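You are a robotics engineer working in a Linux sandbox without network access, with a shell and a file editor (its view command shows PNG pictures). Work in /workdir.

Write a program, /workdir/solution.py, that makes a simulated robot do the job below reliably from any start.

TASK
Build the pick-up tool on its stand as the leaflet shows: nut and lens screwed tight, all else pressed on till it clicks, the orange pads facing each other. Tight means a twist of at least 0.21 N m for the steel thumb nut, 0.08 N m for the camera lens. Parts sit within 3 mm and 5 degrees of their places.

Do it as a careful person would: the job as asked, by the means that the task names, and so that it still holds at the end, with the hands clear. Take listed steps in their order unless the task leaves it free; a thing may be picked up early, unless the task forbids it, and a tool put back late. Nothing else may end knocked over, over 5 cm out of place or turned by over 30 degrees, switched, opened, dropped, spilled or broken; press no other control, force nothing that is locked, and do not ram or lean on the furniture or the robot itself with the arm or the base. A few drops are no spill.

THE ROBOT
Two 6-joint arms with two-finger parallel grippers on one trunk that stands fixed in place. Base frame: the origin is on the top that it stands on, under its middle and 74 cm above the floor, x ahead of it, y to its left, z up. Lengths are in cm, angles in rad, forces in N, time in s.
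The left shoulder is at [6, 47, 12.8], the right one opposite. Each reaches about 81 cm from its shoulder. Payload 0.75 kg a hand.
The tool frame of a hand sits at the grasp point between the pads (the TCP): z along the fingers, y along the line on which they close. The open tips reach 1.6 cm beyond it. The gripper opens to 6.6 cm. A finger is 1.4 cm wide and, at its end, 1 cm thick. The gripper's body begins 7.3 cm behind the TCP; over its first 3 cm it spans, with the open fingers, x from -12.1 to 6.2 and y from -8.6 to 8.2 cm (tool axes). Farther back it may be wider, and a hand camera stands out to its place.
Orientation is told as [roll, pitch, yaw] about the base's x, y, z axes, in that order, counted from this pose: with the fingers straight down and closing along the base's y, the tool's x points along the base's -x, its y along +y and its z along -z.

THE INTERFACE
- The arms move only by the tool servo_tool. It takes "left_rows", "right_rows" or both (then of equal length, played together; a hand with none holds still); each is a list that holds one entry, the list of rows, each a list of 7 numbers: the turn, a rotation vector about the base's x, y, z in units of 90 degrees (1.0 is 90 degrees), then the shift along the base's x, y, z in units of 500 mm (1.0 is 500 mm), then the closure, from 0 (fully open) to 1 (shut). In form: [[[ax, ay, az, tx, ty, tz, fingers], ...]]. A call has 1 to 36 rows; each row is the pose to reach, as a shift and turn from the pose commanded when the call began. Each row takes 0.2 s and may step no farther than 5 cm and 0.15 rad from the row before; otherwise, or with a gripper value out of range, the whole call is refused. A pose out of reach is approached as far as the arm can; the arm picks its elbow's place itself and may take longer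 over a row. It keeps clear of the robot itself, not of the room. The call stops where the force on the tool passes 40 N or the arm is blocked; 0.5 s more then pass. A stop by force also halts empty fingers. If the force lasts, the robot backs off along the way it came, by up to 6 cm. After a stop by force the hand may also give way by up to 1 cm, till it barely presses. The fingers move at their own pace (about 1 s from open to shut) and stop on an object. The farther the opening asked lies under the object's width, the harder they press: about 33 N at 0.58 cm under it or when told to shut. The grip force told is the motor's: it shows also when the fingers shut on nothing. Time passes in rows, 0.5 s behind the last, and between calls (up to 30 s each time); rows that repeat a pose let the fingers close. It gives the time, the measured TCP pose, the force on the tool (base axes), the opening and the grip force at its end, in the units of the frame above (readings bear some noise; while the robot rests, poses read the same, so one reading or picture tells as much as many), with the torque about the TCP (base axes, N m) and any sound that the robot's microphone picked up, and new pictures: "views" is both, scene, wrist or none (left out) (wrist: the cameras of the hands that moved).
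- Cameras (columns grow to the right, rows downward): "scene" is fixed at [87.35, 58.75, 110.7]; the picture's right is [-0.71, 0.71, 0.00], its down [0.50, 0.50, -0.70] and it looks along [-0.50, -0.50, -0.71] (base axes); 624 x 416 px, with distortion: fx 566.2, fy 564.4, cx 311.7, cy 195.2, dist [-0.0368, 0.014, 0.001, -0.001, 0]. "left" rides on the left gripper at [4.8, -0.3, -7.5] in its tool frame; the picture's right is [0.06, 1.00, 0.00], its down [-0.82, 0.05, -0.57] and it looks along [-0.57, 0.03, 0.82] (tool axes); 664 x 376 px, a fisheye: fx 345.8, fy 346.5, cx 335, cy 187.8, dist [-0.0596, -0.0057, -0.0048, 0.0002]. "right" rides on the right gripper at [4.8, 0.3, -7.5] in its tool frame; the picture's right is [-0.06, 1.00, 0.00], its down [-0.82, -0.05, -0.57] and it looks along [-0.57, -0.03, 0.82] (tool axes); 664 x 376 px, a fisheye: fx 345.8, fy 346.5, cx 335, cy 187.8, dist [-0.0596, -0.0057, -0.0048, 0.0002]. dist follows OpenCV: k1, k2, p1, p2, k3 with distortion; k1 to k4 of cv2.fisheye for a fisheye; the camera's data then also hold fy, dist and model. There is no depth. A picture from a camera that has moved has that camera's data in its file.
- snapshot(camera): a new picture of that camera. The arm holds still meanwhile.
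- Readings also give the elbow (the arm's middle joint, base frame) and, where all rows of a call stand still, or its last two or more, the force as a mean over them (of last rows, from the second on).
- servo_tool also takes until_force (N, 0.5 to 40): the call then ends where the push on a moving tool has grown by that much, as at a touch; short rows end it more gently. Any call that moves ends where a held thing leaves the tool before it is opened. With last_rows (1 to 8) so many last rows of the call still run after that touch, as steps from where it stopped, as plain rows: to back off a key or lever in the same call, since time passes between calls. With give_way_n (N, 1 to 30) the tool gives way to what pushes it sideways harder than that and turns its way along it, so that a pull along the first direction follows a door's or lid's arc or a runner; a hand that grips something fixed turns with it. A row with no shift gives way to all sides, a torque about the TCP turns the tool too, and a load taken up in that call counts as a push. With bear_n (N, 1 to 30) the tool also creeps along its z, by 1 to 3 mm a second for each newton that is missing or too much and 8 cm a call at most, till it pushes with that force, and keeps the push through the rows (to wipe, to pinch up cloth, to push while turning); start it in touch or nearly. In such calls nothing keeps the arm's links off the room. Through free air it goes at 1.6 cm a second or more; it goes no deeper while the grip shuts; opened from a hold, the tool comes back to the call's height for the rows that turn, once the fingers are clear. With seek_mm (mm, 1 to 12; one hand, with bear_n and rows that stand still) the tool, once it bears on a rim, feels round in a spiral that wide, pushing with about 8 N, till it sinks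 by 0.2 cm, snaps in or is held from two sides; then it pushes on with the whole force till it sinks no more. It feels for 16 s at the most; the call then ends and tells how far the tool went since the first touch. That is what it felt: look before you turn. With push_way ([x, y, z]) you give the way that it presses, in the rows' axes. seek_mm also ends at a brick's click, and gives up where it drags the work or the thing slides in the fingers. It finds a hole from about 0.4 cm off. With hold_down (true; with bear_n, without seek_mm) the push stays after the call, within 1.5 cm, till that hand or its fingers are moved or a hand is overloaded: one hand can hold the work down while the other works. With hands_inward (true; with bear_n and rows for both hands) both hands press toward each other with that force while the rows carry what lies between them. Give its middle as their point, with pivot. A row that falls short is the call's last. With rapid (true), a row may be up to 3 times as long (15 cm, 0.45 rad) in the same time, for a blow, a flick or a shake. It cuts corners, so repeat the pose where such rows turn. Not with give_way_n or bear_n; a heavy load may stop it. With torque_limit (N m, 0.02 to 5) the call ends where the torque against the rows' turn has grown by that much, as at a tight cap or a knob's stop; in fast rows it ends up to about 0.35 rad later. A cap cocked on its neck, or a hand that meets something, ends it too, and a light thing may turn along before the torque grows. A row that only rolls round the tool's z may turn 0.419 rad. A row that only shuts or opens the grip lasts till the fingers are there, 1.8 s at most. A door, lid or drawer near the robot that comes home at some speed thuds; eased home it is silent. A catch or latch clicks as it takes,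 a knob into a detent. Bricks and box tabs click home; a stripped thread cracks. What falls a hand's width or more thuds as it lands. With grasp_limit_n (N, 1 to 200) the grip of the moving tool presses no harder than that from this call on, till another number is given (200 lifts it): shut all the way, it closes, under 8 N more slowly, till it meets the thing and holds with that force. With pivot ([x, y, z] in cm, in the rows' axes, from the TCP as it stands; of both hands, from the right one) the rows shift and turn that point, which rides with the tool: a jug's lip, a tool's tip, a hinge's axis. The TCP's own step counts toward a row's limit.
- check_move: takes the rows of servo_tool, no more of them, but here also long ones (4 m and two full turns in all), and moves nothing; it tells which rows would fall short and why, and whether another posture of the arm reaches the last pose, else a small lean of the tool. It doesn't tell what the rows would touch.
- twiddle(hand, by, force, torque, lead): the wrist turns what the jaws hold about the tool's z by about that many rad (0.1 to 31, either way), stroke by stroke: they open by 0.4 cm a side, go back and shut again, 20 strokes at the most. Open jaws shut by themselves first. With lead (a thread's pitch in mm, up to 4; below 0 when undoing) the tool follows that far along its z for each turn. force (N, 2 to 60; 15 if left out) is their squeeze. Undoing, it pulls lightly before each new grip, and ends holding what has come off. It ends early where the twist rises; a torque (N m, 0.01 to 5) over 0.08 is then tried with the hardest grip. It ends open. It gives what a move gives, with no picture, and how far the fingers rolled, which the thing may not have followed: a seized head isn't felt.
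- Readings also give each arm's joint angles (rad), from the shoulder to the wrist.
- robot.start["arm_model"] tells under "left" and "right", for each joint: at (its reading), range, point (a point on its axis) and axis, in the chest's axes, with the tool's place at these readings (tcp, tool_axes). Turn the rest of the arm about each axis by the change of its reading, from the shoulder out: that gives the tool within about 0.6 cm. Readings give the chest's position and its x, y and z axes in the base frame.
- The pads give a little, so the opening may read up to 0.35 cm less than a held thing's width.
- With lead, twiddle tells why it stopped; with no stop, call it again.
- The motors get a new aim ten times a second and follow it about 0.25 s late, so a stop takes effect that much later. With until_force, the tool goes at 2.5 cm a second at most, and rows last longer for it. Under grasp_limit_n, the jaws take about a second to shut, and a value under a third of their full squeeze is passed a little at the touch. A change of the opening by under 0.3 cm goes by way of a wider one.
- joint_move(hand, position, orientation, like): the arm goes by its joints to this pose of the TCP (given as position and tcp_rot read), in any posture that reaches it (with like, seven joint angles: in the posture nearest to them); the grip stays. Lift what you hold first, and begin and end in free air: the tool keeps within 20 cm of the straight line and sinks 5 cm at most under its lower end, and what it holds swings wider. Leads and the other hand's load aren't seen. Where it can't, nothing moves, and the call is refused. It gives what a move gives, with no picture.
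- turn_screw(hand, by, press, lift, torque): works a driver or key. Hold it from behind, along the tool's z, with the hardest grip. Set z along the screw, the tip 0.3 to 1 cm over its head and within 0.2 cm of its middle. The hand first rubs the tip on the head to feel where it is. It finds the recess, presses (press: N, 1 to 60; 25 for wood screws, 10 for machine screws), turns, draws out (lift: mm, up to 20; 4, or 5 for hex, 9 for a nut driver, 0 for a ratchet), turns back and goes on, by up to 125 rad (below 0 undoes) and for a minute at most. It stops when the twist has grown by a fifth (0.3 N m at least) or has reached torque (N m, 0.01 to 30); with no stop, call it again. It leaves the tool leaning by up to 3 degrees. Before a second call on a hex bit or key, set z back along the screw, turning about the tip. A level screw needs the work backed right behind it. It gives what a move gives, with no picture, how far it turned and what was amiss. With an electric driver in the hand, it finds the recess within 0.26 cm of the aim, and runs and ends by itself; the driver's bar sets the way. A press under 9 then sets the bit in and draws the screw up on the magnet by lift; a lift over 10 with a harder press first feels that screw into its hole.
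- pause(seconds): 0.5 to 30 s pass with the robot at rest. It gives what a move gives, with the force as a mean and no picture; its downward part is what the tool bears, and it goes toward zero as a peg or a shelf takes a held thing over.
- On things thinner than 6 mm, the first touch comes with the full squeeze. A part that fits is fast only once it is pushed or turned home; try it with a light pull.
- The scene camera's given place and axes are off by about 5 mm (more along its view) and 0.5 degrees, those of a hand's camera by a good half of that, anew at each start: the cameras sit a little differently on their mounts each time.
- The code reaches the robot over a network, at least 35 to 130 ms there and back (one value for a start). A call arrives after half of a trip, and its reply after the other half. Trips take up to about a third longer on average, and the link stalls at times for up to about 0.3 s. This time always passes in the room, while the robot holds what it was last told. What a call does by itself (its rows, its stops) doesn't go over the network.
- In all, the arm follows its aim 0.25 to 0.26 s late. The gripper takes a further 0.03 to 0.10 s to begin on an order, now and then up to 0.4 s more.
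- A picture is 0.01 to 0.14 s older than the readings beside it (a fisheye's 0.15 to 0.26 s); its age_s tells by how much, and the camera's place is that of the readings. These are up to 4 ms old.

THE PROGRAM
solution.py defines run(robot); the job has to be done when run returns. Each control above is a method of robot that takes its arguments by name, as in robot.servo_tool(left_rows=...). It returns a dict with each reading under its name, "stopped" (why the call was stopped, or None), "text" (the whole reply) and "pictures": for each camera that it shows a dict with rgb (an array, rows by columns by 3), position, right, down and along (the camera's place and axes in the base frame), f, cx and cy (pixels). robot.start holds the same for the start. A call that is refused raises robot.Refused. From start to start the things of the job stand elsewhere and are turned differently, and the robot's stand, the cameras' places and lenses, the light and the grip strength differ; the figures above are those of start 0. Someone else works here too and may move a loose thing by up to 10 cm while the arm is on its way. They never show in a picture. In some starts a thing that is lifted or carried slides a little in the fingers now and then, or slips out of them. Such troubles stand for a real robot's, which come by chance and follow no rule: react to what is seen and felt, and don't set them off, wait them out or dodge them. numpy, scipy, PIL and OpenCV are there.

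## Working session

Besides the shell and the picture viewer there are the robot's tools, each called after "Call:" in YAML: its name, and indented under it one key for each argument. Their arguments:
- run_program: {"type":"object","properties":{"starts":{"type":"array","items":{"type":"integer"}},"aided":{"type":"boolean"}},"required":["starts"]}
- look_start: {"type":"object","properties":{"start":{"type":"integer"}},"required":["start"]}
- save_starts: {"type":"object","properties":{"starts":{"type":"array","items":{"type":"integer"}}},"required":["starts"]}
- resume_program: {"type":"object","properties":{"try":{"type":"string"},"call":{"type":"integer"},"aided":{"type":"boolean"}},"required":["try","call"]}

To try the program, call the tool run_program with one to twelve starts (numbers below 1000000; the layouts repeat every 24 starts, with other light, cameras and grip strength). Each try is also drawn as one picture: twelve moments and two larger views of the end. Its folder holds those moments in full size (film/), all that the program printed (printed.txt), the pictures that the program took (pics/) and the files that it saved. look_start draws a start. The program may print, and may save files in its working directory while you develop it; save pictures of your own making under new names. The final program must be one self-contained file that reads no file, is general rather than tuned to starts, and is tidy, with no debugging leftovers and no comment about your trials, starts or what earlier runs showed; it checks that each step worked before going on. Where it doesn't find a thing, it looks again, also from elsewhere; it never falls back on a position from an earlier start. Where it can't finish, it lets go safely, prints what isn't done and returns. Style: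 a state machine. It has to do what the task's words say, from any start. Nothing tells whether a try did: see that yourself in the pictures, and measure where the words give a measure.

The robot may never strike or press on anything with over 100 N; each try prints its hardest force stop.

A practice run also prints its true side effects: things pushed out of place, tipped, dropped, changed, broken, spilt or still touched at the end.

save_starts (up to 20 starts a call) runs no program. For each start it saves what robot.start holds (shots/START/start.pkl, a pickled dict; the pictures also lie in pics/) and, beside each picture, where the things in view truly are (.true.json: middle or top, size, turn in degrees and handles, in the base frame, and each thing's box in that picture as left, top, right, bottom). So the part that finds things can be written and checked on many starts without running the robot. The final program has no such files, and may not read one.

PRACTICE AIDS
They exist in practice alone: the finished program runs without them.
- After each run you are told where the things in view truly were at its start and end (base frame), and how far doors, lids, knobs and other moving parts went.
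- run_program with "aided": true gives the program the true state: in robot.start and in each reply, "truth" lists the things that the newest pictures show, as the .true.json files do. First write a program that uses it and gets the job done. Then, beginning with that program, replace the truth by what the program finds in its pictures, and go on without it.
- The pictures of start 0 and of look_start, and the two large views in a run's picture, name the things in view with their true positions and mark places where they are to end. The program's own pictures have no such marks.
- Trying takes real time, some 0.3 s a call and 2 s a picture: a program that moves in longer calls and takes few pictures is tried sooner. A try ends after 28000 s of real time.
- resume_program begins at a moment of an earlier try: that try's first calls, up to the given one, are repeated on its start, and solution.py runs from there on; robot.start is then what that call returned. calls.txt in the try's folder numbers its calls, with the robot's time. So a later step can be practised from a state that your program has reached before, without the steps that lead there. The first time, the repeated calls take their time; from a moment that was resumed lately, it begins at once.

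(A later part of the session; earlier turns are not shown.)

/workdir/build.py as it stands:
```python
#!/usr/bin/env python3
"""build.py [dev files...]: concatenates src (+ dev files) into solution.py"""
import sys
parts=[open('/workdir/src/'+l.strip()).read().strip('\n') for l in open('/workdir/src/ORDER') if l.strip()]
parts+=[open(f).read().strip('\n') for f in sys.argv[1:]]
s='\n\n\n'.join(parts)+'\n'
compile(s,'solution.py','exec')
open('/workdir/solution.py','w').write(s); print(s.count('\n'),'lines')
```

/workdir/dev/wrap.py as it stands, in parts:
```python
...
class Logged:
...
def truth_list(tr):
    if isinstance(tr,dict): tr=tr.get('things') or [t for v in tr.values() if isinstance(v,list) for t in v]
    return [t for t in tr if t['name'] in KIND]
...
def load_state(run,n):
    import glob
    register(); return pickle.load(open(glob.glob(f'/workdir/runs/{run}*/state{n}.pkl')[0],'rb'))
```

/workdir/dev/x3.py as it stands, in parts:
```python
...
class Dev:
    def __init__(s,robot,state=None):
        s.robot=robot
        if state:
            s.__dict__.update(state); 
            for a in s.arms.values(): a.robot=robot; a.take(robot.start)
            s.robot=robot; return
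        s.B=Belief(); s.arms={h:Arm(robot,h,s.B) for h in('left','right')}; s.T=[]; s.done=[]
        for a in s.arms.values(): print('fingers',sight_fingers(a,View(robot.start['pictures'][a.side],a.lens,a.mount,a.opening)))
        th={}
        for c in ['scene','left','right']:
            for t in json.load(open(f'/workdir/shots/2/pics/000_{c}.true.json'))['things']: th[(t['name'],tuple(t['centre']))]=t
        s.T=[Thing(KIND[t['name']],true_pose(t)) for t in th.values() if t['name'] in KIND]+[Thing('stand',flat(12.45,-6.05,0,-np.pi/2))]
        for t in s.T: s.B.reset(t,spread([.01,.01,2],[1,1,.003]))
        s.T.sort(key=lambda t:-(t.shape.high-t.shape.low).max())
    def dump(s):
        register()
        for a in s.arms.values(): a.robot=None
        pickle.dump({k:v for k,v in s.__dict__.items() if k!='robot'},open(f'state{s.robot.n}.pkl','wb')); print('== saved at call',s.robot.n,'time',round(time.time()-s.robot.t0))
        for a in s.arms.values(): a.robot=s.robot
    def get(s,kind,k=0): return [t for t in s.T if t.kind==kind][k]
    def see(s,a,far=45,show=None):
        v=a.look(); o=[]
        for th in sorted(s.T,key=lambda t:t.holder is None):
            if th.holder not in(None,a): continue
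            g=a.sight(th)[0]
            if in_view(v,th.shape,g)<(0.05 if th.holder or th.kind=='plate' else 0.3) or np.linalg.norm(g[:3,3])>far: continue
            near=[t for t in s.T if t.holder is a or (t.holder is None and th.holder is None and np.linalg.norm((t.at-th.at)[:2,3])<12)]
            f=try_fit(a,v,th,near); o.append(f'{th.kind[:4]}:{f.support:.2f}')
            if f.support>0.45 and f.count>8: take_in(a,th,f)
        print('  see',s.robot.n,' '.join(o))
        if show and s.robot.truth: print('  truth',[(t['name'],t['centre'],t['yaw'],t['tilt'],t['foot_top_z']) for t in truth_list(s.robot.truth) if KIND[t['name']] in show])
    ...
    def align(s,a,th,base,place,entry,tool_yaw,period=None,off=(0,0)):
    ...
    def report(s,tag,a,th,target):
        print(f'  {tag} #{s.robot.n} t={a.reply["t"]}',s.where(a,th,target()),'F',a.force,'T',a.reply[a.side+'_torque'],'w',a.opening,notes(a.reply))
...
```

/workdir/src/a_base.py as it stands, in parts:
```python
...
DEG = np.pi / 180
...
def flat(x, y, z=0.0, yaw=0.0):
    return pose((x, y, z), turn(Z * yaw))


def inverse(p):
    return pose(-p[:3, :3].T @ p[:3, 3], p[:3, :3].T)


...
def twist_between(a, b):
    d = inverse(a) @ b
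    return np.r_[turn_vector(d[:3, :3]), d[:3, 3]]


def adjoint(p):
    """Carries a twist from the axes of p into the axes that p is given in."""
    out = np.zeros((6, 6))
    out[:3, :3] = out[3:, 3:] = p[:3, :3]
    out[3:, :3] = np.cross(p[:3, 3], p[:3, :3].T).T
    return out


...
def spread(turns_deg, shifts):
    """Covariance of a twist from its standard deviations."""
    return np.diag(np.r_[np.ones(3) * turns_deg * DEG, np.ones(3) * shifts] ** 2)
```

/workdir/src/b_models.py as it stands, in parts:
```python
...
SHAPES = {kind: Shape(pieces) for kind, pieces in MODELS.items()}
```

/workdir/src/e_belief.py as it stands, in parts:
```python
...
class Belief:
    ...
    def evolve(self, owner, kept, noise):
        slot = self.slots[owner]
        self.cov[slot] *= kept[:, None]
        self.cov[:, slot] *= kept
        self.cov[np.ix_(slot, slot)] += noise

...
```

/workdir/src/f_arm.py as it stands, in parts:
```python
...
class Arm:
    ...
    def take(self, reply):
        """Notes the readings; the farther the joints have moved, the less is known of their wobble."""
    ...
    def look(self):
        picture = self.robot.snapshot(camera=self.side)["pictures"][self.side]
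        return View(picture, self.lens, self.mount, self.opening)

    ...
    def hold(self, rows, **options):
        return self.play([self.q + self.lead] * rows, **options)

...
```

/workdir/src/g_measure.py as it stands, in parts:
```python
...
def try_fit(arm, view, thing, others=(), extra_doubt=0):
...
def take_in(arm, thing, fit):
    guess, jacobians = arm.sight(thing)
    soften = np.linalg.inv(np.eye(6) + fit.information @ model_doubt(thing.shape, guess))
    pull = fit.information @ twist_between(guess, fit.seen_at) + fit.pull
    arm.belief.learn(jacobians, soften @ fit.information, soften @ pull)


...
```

View /workdir/v/a.png

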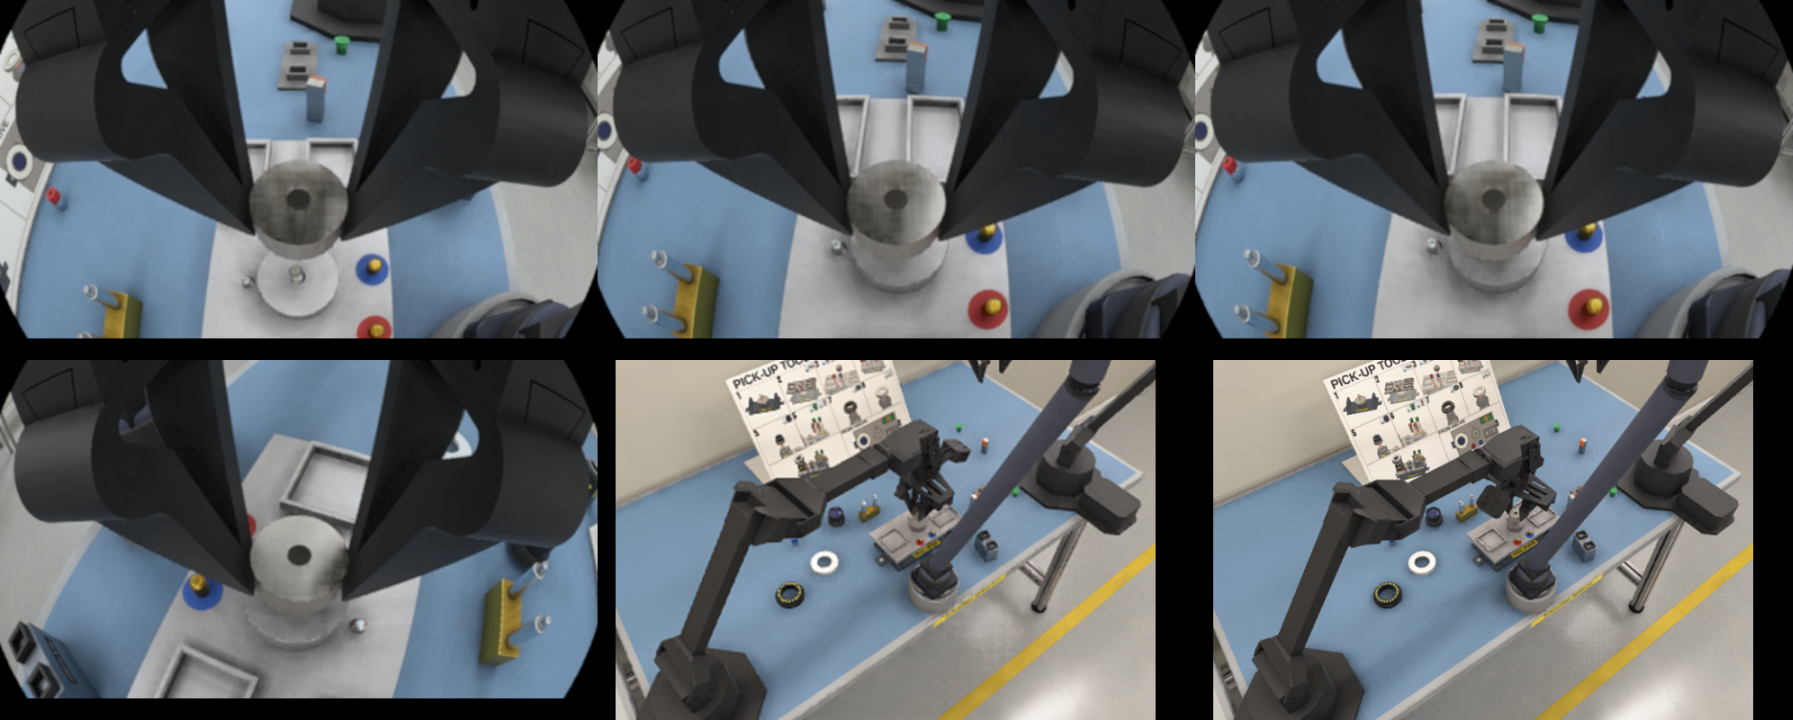

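```bash
cd /workdir
cat >> src/g_measure.py <<'E'


GOOD_FIT = 0.45


def looseness(thing):
    """How far a thing may have slid in the jaws, or been nudged where it stands."""
    if thing.holder is None:
        return spread([0.3, 0.3, 4], [0.3, 0.3, 0.03])
    carry = adjoint(inverse(thing.at))
    return carry @ spread([1, 7, 2], [0.35, 0.04, 0.35]) @ carry.T


def track(arm, view, thing, others, loose=None):
    """Refines the belief on a thing that should be in view; gives the share of its edges that were found."""
    fit = try_fit(arm, view, thing, others)
    if loose is not None:
        wide = try_fit(arm, view, thing, others, loose)
        if wide.support > max(fit.support + 0.04, GOOD_FIT):
            arm.belief.evolve(thing, np.ones(6), loose)
            fit = wide
    if fit.support > GOOD_FIT and fit.count > 8:
        take_in(arm, thing, fit)
    return fit.support
E
python3 - <<'E'
s=open('/workdir/dev/x3.py').read()
s=s.replace("""            f=try_fit(a,v,th,near); o.append(f'{th.kind[:4]}:{f.support:.2f}')
            if f.support>0.45 and f.count>8: take_in(a,th,f)""","""            was=th.at; sp=track(a,v,th,near,looseness(th) if th.holder else None); o.append(f'{th.kind[:4]}:{sp:.2f}')
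            if th.holder and np.linalg.norm((th.at-was)[:3,3])>.1: o.append(f'SLID {(th.at-was)[:3,3]*10} {twist_between(was,th.at)[:3]/DEG}')""")
s=s.replace("""            s.__dict__.update(state); ""","""            s.__dict__.update(state)
            for t in s.T: t.shape=SHAPES[t.kind]""")
open('/workdir/dev/x3.py','w').write(s)
E
cat > dev/x3a.py <<'E'
def run(robot):
    robot=Logged(robot,63); s=Dev(robot,load_state('014',63))
    a=s.arms['left']; th=s.get('plate'); nut=s.get('nut')
    tg=s.align(a,nut,th,flat(0,0,2.4),1.26,0*DEG); s.dump()
    for i in range(2): a.hold(5,bear_n=4); s.report('bear4',a,nut,tg)
    s.see(a,20,['nut']); s.report('seen',a,nut,tg); s.dump(); print(a.q)
    for by in (1,3,6,12):
        a.take(robot.twiddle(hand='left',by=by,force=15,torque=.26,lead=1.0)); s.report('twiddle',a,nut,tg); print(a.q)
        v=a.look(); print([t for t in truth_list(robot.truth) if 'nut' in t['name']])
E
./build.py dev/wrap.py dev/x3.py dev/x3a.py
```

```text
978 lines
```

Call:
resume_program:
  try: "014_start2"
  call: 63
  aided: true

```text
start 2: the program ran to its end; ended at 189 s after 17 calls; force stops 0; side effects: tool nut is still touched; picture: runs/016_start2/film.png
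truly, at the start (base frame, cm): adapter plate middle [4.2, 18.1, 1.2], turned -98.0 degrees; steel thumb nut middle [34.8, -1.5, 1.0], turned 118.0 degrees; red air coupling middle [36.9, -11.4, 1.3], turned 116.0 degrees; blue air coupling middle [27.9, 16.1, 1.3], turned 130.0 degrees; black camera middle [41.3, 19.1, 2.5], turned -55.0 degrees; camera lens middle [27.8, 5.3, 1.8], turned -47.0 degrees; ring light middle [16.6, 23.7, 0.8], turned -102.0 degrees; white diffuser middle [19.2, 13.9, 0.6], turned -22.0 degrees; gripper body middle [1.0, -15.8, 2.0], turned 166.0 degrees; vacuum block middle [24.9, -1.9, 3.1], turned 93.0 degrees; gripper finger middle [25.2, -39.0, 2.2], turned 92.0 degrees; suction cup middle [9.3, -34.0, 1.0], turned -90.0 degrees; gripper finger middle [12.2, -22.7, 2.2], turned -109.0 degrees; suction cup middle [36.0, -40.1, 1.0], turned 149.0 degrees; leaflet middle [50.8, -7.9, 13.3], turned -88.0 degrees; finger rest middle [14.2, -31.0, 0.7], turned -90.0 degrees
truly, at the end (base frame, cm): adapter plate middle [12.6, -6.0, 5.5], turned -88.0 degrees; steel thumb nut middle [12.7, -6.0, 8.2], turned -3.0 degrees; red air coupling middle [36.9, -11.4, 1.3], turned 116.0 degrees; blue air coupling middle [27.9, 16.1, 1.3], turned 130.0 degrees; black camera middle [41.3, 19.1, 2.5], turned -55.0 degrees; camera lens middle [27.8, 5.3, 1.8], turned -47.0 degrees; ring light middle [16.6, 23.7, 0.8], turned -102.0 degrees; white diffuser middle [19.2, 13.9, 0.6], turned -22.0 degrees; gripper body middle [1.0, -15.8, 2.0], turned 166.0 degrees; vacuum block middle [24.9, -1.9, 3.1], turned 93.0 degrees; gripper finger middle [25.2, -39.0, 2.2], turned 92.0 degrees; suction cup middle [9.3, -34.0, 1.0], turned -90.0 degrees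; gripper finger middle [12.2, -22.7, 2.2], turned -109.0 degrees; suction cup middle [36.0, -40.1, 1.0], turned 149.0 degrees; finger rest middle [14.2, -31.0, 0.7], turned -90.0 degrees; leaflet middle [50.8, -7.9, 13.3], turned -88.0 degrees
TRAVEL SHORT left hand out of reach, approached as far as the arm can: row 15 (row 15: the arm is stretched; short by 0.7 cm and 0.052 rad)
  see 65 nut:0.78 SLID [ 2.08 -0.    1.57] [-0.48 -0.8  -0.  ] plat:0.72
  see 67 nut:0.64 stan:0.00 plat:0.60
  at [-3.43 -3.37 12.88  1.54  0.93  0.18]
  at [ 0.7  -0.66 15.86 -0.15  0.17  0.18] F [  1.7 -15.1  -1.4]
  see 69 nut:0.72 stan:0.00 plat:0.60
  truth [('adapter plate', [12.6, -6.0, 5.5], -88.0, 0, [4.3, 6.7]), ('steel thumb nut', [12.5, -6.0, 9.3], -137.0, 0, [8.3, 10.2])]
  at [ 0.82 -0.79 15.97 -0.15  0.27  0.18]
== saved at call 69 time 16
  bear4 #70 t=115.9 [ 1.8   0.77 11.52 -0.71 -0.56  0.15] F [  1.6 -16.4   5.6] T [0.24, -0.03, 0.12] w 2.62 
  bear4 #71 t=117.4 [ 2.02  1.18 11.54 -0.99 -0.85  0.14] F [  1.  -12.3   7.2] T [0.26, -0.05, 0.1] w 2.62 
  see 72 nut:0.67 stan:0.00 plat:0.59
  truth [('steel thumb nut', [12.5, -6.2, 8.9], -137.0, 1, [7.9, 9.9])]
  seen #72 t=117.4 [ 1.86  1.13 11.64 -0.97 -0.78  0.14] F [  1.  -12.3   7.2] T [0.26, -0.05, 0.1] w 2.62 
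== saved at call 72 time 23
[-1.43  0.67  0.99 -0.01  1.49 -1.35]
  twiddle #73 t=123.6 [ -1.69   0.28   9.18  -0.41  -0.32 -57.02] F [ 0.1 -6.9  2.2] T [0.11, 0.0, 0.07] w 4.15 fingers rolled: 0.995 | strokes: 1
[-1.43  0.67  1.   -0.01  1.48 -0.35]
[{'name': 'steel thumb nut', 'centre': [12.7, -6.0, 8.3], 'size': [2.8, 2.8, 1.9], 'yaw': 166.0, 'tilt': 0, 'foot_top_z': [7.3, 9.2]}]
  twiddle #75 t=140.0 [ -0.95  -0.19   9.21   0.26  -1.21 108.4 ] F [-2.2 12.6 -2.5] T [-0.11, 0.04, 0.13] w 4.22 fingers rolled: 2.985 | strokes: 3
[-1.43  0.66  1.02 -0.01  1.48  3.05]
[{'name': 'steel thumb nut', 'centre': [12.7, -6.0, 8.2], 'size': [2.8, 2.8, 1.9], 'yaw': -3.0, 'tilt': 0, 'foot_top_z': [7.3, 9.2]}]
  twiddle #77 t=165.2 [ -0.91   0.41   9.47   0.99  -1.65 107.57] F [ 1.5 -6.3  2. ] T [0.06, 0.25, 0.01] w 2.69 fingers rolled: 0.052 | strokes: 3 | stopped: the arm has no room for the strokes
[-1.44  0.66  1.02  0.    1.49  3.05]
[{'name': 'steel thumb nut', 'centre': [12.7, -6.0, 8.2], 'size': [2.8, 2.8, 1.9], 'yaw': -3.0, 'tilt': 0, 'foot_top_z': [7.3, 9.2]}]
  twiddle #79 t=189.3 [ -1.36  -0.29   9.39   1.83  -1.76 107.19] F [0.2 5.5 0.8] T [-0.16, 0.13, 0.05] w 2.71 fingers rolled: 0.052 | strokes: 3 | stopped: the arm has no room for the strokes
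[-1.44  0.66  1.01  0.02  1.5   3.05]
[{'name': 'steel thumb nut', 'centre': [12.7, -6.0, 8.2], 'size': [2.8, 2.8, 1.9], 'yaw': -3.0, 'tilt': 0, 'foot_top_z': [7.3, 9.2]}]
```

```bash
cd /workdir && ls src dev runs && wc -l src/* dev/*.py && cat build.py
```

```text
dev:
crop.py
dims.py
e1.py
e2.py
fing.py
geo.py
lib0.py
load.py
t1.py
t10.py
t11.py
t12.py
t2.py
t3.py
t4.py
t5.py
t6.py
t7.py
t8.py
t9.py
wrap.py
x1.py
x2.py
x3.py
x3a.py
x_left.pkl
xs.pkl

runs:
002_start1
004_start1
005_start2
006_start2
007_start2
008_start2
009_start2
010_start2
011_start2
012_start2
013_start2
014_start2
015_start2
016_start2

src:
ORDER
a_base.py
b_models.py
b_shape.py
c_view.py
d_kin.py
e_belief.py
f_arm.py
g_measure.py
h_plan.py
    9 src/ORDER
   75 src/a_base.py
   69 src/b_models.py
  106 src/b_shape.py
  189 src/c_view.py
   33 src/d_kin.py
   70 src/e_belief.py
  141 src/f_arm.py
   93 src/g_measure.py
   63 src/h_plan.py
   24 dev/crop.py
  102 dev/dims.py
   28 dev/e1.py
   42 dev/e2.py
   26 dev/fing.py
   17 dev/geo.py
   49 dev/lib0.py
   68 dev/load.py
   21 dev/t1.py
   11 dev/t10.py
   43 dev/t11.py
    6 dev/t12.py
   18 dev/t2.py
   18 dev/t3.py
   14 dev/t4.py
   22 dev/t5.py
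   22 dev/t6.py
   10 dev/t7.py
    9 dev/t8.py
   22 dev/t9.py
   28 dev/wrap.py
   14 dev/x1.py
   16 dev/x2.py
   80 dev/x3.py
    9 dev/x3a.py
 1567 total
#!/usr/bin/env python3
"""build.py [dev files...]: concatenates src (+ dev files) into solution.py"""
import sys
parts=[open('/workdir/src/'+l.strip()).read().strip('\n') for l in open('/workdir/src/ORDER') if l.strip()]
parts+=[open(f).read().strip('\n') for f in sys.argv[1:]]
s='\n\n\n'.join(parts)+'\n'
compile(s,'solution.py','exec')
open('/workdir/solution.py','w').write(s); print(s.count('\n'),'lines')
```

```bash
cd /workdir && cat src/a_base.py src/b_shape.py src/b_models.py
```

```text
import cv2
import numpy as np
from scipy.linalg import block_diag
from scipy.spatial.transform import Rotation

# ----------------------------------------------------------------------------------------
# Poses (4x4 matrices, cm) and twists (turn, shift)
# ----------------------------------------------------------------------------------------

DEG = np.pi / 180
X, Y, Z = np.eye(3)
DOWN = np.diag([-1.0, 1.0, -1.0])


def turn(vector):
    return cv2.Rodrigues(np.asarray(vector, float))[0]


def turn_vector(matrix):
    return Rotation.from_matrix(matrix).as_rotvec()


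def pose(position=(0, 0, 0), rotation=None):
    out = np.eye(4)
    out[:3, 3] = position
    if rotation is not None:
        out[:3, :3] = rotation
    return out


def flat(x, y, z=0.0, yaw=0.0):
    return pose((x, y, z), turn(Z * yaw))


def inverse(p):
    return pose(-p[:3, :3].T @ p[:3, 3], p[:3, :3].T)


def apply(p, points):
    return np.asarray(points, float) @ p[:3, :3].T + p[:3, 3]


def moved(p, twist):
    """The pose after a twist given in its own axes."""
    return p @ pose(twist[3:], turn(twist[:3]))


def twist_between(a, b):
    d = inverse(a) @ b
    return np.r_[turn_vector(d[:3, :3]), d[:3, 3]]


def adjoint(p):
    """Carries a twist from the axes of p into the axes that p is given in."""
    out = np.zeros((6, 6))
    out[:3, :3] = out[3:, 3:] = p[:3, :3]
    out[3:, :3] = np.cross(p[:3, 3], p[:3, :3].T).T
    return out


def yaw_of(p):
    return np.arctan2(p[1, 0], p[0, 0])


def wrap(angle, period=2 * np.pi):
    return (angle + period / 2) % period - period / 2


def unit(v):
    return v / (np.linalg.norm(v, axis=-1, keepdims=True) + 1e-12)


def spread(turns_deg, shifts):
    """Covariance of a twist from its standard deviations."""
    return np.diag(np.r_[np.ones(3) * turns_deg * DEG, np.ones(3) * shifts] ** 2)
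# ----------------------------------------------------------------------------------------
# Solid models made of boxes and upright round pieces
# ----------------------------------------------------------------------------------------


def box(material, size_x, size_y, z0, z1, x=0.0, y=0.0):
    return [(material, False, x, y, z0, z1, size_x / 2, size_y / 2)]


def disc(material, diameter, z0, z1, x=0.0, y=0.0, bore=0.0):
    return [(material, True, x, y, z0, z1, diameter / 2, bore / 2)]


def rim(material, size_x, size_y, wall, z0, z1, x=0.0, y=0.0):
    pieces = []
    for side in (-1, 1):
        pieces += box(material, size_x, wall, z0, z1, x, y + side * (size_y - wall) / 2)
        pieces += box(material, wall, size_y - 2 * wall, z0, z1, x + side * (size_x - wall) / 2, y)
    return pieces


class Shape:
    """Pieces that rays can be cast at, and whose edges can be listed for a point of view."""

    def __init__(self, pieces, step=0.2):
        self.pieces = pieces
        self.material = np.array([MATERIALS.index(p[0]) for p in pieces])
        self.round = np.array([p[1] for p in pieces])
        self.x, self.y, self.z0, self.z1, self.a, self.b = np.array([p[2:] for p in pieces], float).T
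        half_y = np.where(self.round, self.a, self.b)
        self.lows = np.c_[self.x - self.a, self.y - half_y, self.z0]
        self.highs = np.c_[self.x + self.a, self.y + half_y, self.z1]
        self.low, self.high = self.lows.min(0), self.highs.max(0)
        self.radius = np.hypot(*np.maximum(-self.low, self.high)[:2])
        self.corners = np.stack(np.meshgrid(*np.c_[self.low, self.high]), -1).reshape(-1, 3)
        self.step = step
        self.fixed_edges = [edge for i in range(len(pieces)) for edge in self._edges(i)]

    def _line(self, start, end):
        n = max(1, round(np.linalg.norm(end - start) / self.step))
        share = (np.arange(n)[:, None] + 0.5) / n
        return np.c_[start + share * (end - start), np.tile(unit(end - start), (n, 1))]

    def _edges(self, i):
        """Rows of a point and the edge's direction there."""
        low, high = self.lows[i], self.highs[i]
        if self.round[i]:
            for radius in (r for r in (self.a[i], self.b[i]) if r > 0):
                n = max(10, round(2 * np.pi * radius / self.step))
                c, s = np.cos(np.arange(n) * 2 * np.pi / n), np.sin(np.arange(n) * 2 * np.pi / n)
                for z in [high[2]] + [low[2]] * bool(high[2] - low[2] > 0.05):
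                    yield np.c_[self.x[i] + radius * c, self.y[i] + radius * s, 0 * c + z, -s, c, 0 * c]
            return
        ends = [{high[k]} if high[k] - low[k] < 0.05 else {low[k], high[k]} for k in range(3)]
        for k in range(3):
            for u in ends[(k + 1) % 3] if len(ends[k]) > 1 else ():
                for v in ends[(k + 2) % 3]:
                    yield self._line(np.roll([low[k], u, v], k), np.roll([high[k], u, v], k))

    def edges(self, eye):
        rows = list(self.fixed_edges)
        for i in np.flatnonzero(self.round & (self.z1 - self.z0 > 0.15)):
            away = eye[:2] - (self.x[i], self.y[i])
            if np.hypot(*away) > self.a[i] * 1.01:
                for side in (-1, 1):
                    angle = np.arctan2(away[1], away[0]) + side * np.arccos(self.a[i] / np.hypot(*away))
                    foot = np.array([self.x[i] + self.a[i] * np.cos(angle),
                                     self.y[i] + self.a[i] * np.sin(angle), self.z0[i]])
                    rows.append(self._line(foot, foot + Z * (self.z1[i] - self.z0[i])))
        rows = np.vstack(rows)
        return rows[:, :3], rows[:, 3:]

    def cast(self, eye, rays):
        """For each ray: how many of its lengths away it hits, which piece, and which face (2 is level)."""
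        rays = np.where(np.abs(rays) < 1e-9, 1e-9, rays)
        t0 = (self.lows - eye)[None] / rays[:, None]
        t1 = (self.highs - eye)[None] / rays[:, None]
        near, far = np.minimum(t0, t1), np.maximum(t0, t1)
        enter, leave, face = near.max(2), far.min(2), near.argmax(2)
        k = self.round
        if k.any():
            offset = eye[:2] - np.c_[self.x[k], self.y[k]]
            square = (rays[:, :2] ** 2).sum(1)[:, None]
            middle = -(rays[:, :2] @ offset.T) / square
            miss = (offset ** 2).sum(1) - middle ** 2 * square
            outer = np.sqrt(np.maximum(self.a[k] ** 2 - miss, 0) / square)
            inner = np.sqrt(np.maximum(self.b[k] ** 2 - miss, 0) / square)
            start = np.maximum(near[:, k, 2], middle - outer)
            side = np.where(start > near[:, k, 2], 0, 2)
            in_bore = np.abs(start - middle) < inner
            enter[:, k] = np.where(in_bore, middle + inner, start)
            leave[:, k] = np.minimum(far[:, k, 2], middle + outer)
            face[:, k] = np.where(in_bore, 1, side)
        enter[(enter >= leave) | (enter < 0)] = np.inf
        piece = enter.argmin(1)
        rows = np.arange(len(rays))
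        return enter[rows, piece], piece, face[rows, piece]

    def distance(self, points):
        """How far each point is from the shape, taken as solid and as reaching down to the bench."""
        dx, dy = np.abs(points[:, :1] - self.x), np.abs(points[:, 1:2] - self.y)
        ex, ey = dx - self.a, dy - self.b
        beside = np.where(self.round, np.hypot(dx, dy) - self.a,
                          np.hypot(np.maximum(ex, 0), np.maximum(ey, 0)) + np.minimum(np.maximum(ex, ey), 0))
        above = points[:, 2:] - self.z1
        return (np.hypot(np.maximum(beside, 0), np.maximum(above, 0)) + np.minimum(np.maximum(beside, above), 0)).min(1)
TABLE_COLOUR = np.array([110.0, 140.0, 170.0])
COLOURS = {  # side, top
    "alu": ((130, 130, 135), (185, 182, 185)),
    "steel": ((95, 110, 120), (170, 165, 160)),
    "stand": ((55, 62, 72), (75, 85, 100)),
    "black": ((30, 32, 35), (45, 45, 48)),
    "white": ((170, 172, 172), (235, 240, 240)),
    "red": ((150, 40, 40), (190, 60, 55)),
    "blue": ((35, 70, 160), (55, 100, 195)),
    "green": ((40, 120, 55), (70, 160, 85)),
    "orange": ((215, 100, 35), (220, 110, 45)),
    "brass": ((120, 105, 35), (190, 150, 55)),
    "yellow": ((175, 165, 45), (205, 195, 70)),
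    "glass": ((45, 45, 95), (45, 45, 95)),
    "slate": ((75, 90, 110), (140, 140, 155)),
    "socket": ((45, 43, 42), (70, 66, 64)),
    "hole": ((40, 40, 42), (40, 40, 42)),
}
MATERIALS = list(COLOURS)
FACE_COLOURS = np.array(list(COLOURS.values()), float)


def both(make):
    return make(-1) + make(1)


def coupling(colour):
    return disc("steel", 1.37, 0, 1.44) + disc(colour, 1.39, 1.44, 2.5) + disc("hole", 0.56, 2.5, 2.51)


def nipple(colour, x):
    return disc(colour, 1.76, 0.8, 0.82, x, -3.8) + disc("brass", 0.6, 0.8, 1.7, x, -3.8)


STAND_TOP = 4.3
MODELS = {
    "stand": (box("stand", 16.3, 9.0, 0, 0.8) + disc("stand", 4.7, 0.8, 3.45) + disc("steel", 6.2, 3.45, STAND_TOP)
              + disc("steel", 0.6, STAND_TOP, 7.96) + disc("steel", 0.44, STAND_TOP, 5.55, 0, 2.6)
              + box("yellow", 7.0, 1.25, 0.8, 0.81, 0, -3.6)
              + both(lambda s: box("stand", 0.95, 7.95, 0.8, STAND_TOP, 7.2 * s)
                     + box("stand", 2.0, 1.8, 0, 0.35, 9.15 * s))),
    "plate": (box("alu", 19, 9.6, 0, 0.8) + disc("alu", 3.8, 0.8, 2.4) + disc("hole", 0.66, 2.4, 2.41)
              + disc("hole", 0.6, 0.8, 0.81, 0, 2.6) + nipple("red", -2.6) + nipple("blue", 0.8)
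              + rim("alu", 4.7, 4.7, 0.3, 0.8, 1.4, -6.6) + rim("alu", 5.9, 3.3, 0.3, 0.8, 1.4, 6.2, -1.8)
              + rim("alu", 5.7, 2.5, 0.3, 0.8, 1.4, 6.2, 3.3)),
    "nut": disc("steel", 1.6, 0, 0.7) + disc("steel", 2.75, 0.7, 1.9) + disc("hole", 0.64, 1.9, 1.91),
    "blue coupling": coupling("blue"),
    "red coupling": coupling("red"),
    "vacuum block": (box("brass", 5, 1.8, 0, 2.33)
                     + both(lambda s: disc("steel", 1.0, 2.33, 5.39, 1.6 * s) + disc("steel", 0.44, 5.39, 6.1, 1.6 * s))),
    "gripper body": (box("slate", 5.2, 2.6, 0, 4.0)
                     + both(lambda s: rim("socket", 1.64, 2.04, 0.28, 4.0, 4.8, 1.6 * s)
                            + box("black", 3.8, 0.02, 2.2, 2.8, 0, 1.3 * s))),
    "camera": (box("black", 4, 4, 0, 4.42) + disc("steel", 3.42, 4.42, 5.0, bore=2.58)
               + both(lambda s: box("yellow", 2.65, 0.02, 1.94, 3.17, 0, 2 * s)
                      + box("yellow", 0.02, 2.65, 1.94, 3.17, 2 * s))),
    "lens": (disc("black", 2.5, 0, 0.83) + disc("black", 3.87, 0.83, 2.09) + disc("black", 3.35, 2.09, 3.3)
             + disc("black", 3.35, 3.3, 3.6, bore=2.84) + disc("glass", 2.84, 3.3, 3.31)),
    "cup": disc("green", 1.34, 0, 1.14) + disc("green", 1.52, 1.14, 1.71) + disc("green", 1.82, 1.71, 1.9),
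    "finger": box("steel", 0.98, 1.38, 0, 4.4) + box("orange", 0.31, 1.38, 2.87, 4.4, 0.645),
    "ring light": (disc("black", 5.78, 0, 0.94, bore=3.5) + disc("black", 5.1, 0.94, 1.6, bore=3.5)
                   + disc("yellow", 4.65, 1.6, 1.61, bore=3.96)),
    "diffuser": disc("white", 5.77, 0, 0.75, bore=5.3) + disc("white", 5.77, 0.75, 1.1, bore=3.15),
    "rest": box("alu", 9, 4, 0, 0.45) + both(lambda s: rim("alu", 1.8, 2.25, 0.3, 0.45, 1.4, 2.15 * s)),
    "leaflet": [piece for k in range(9) for piece in box("white", 42, 1.5, 0, 3 * k + 2, 0, 1.5 * k + 0.75)],
    "pole": disc("alu", 11.5, 0, 4.5) + disc("black", 9.5, 4.5, 12) + disc("slate", 6, 12, 90),
    "arm base": disc("black", 20, 0, 1.5) + disc("black", 14, 1.5, 17),
}
SHAPES = {kind: Shape(pieces) for kind, pieces in MODELS.items()}
```

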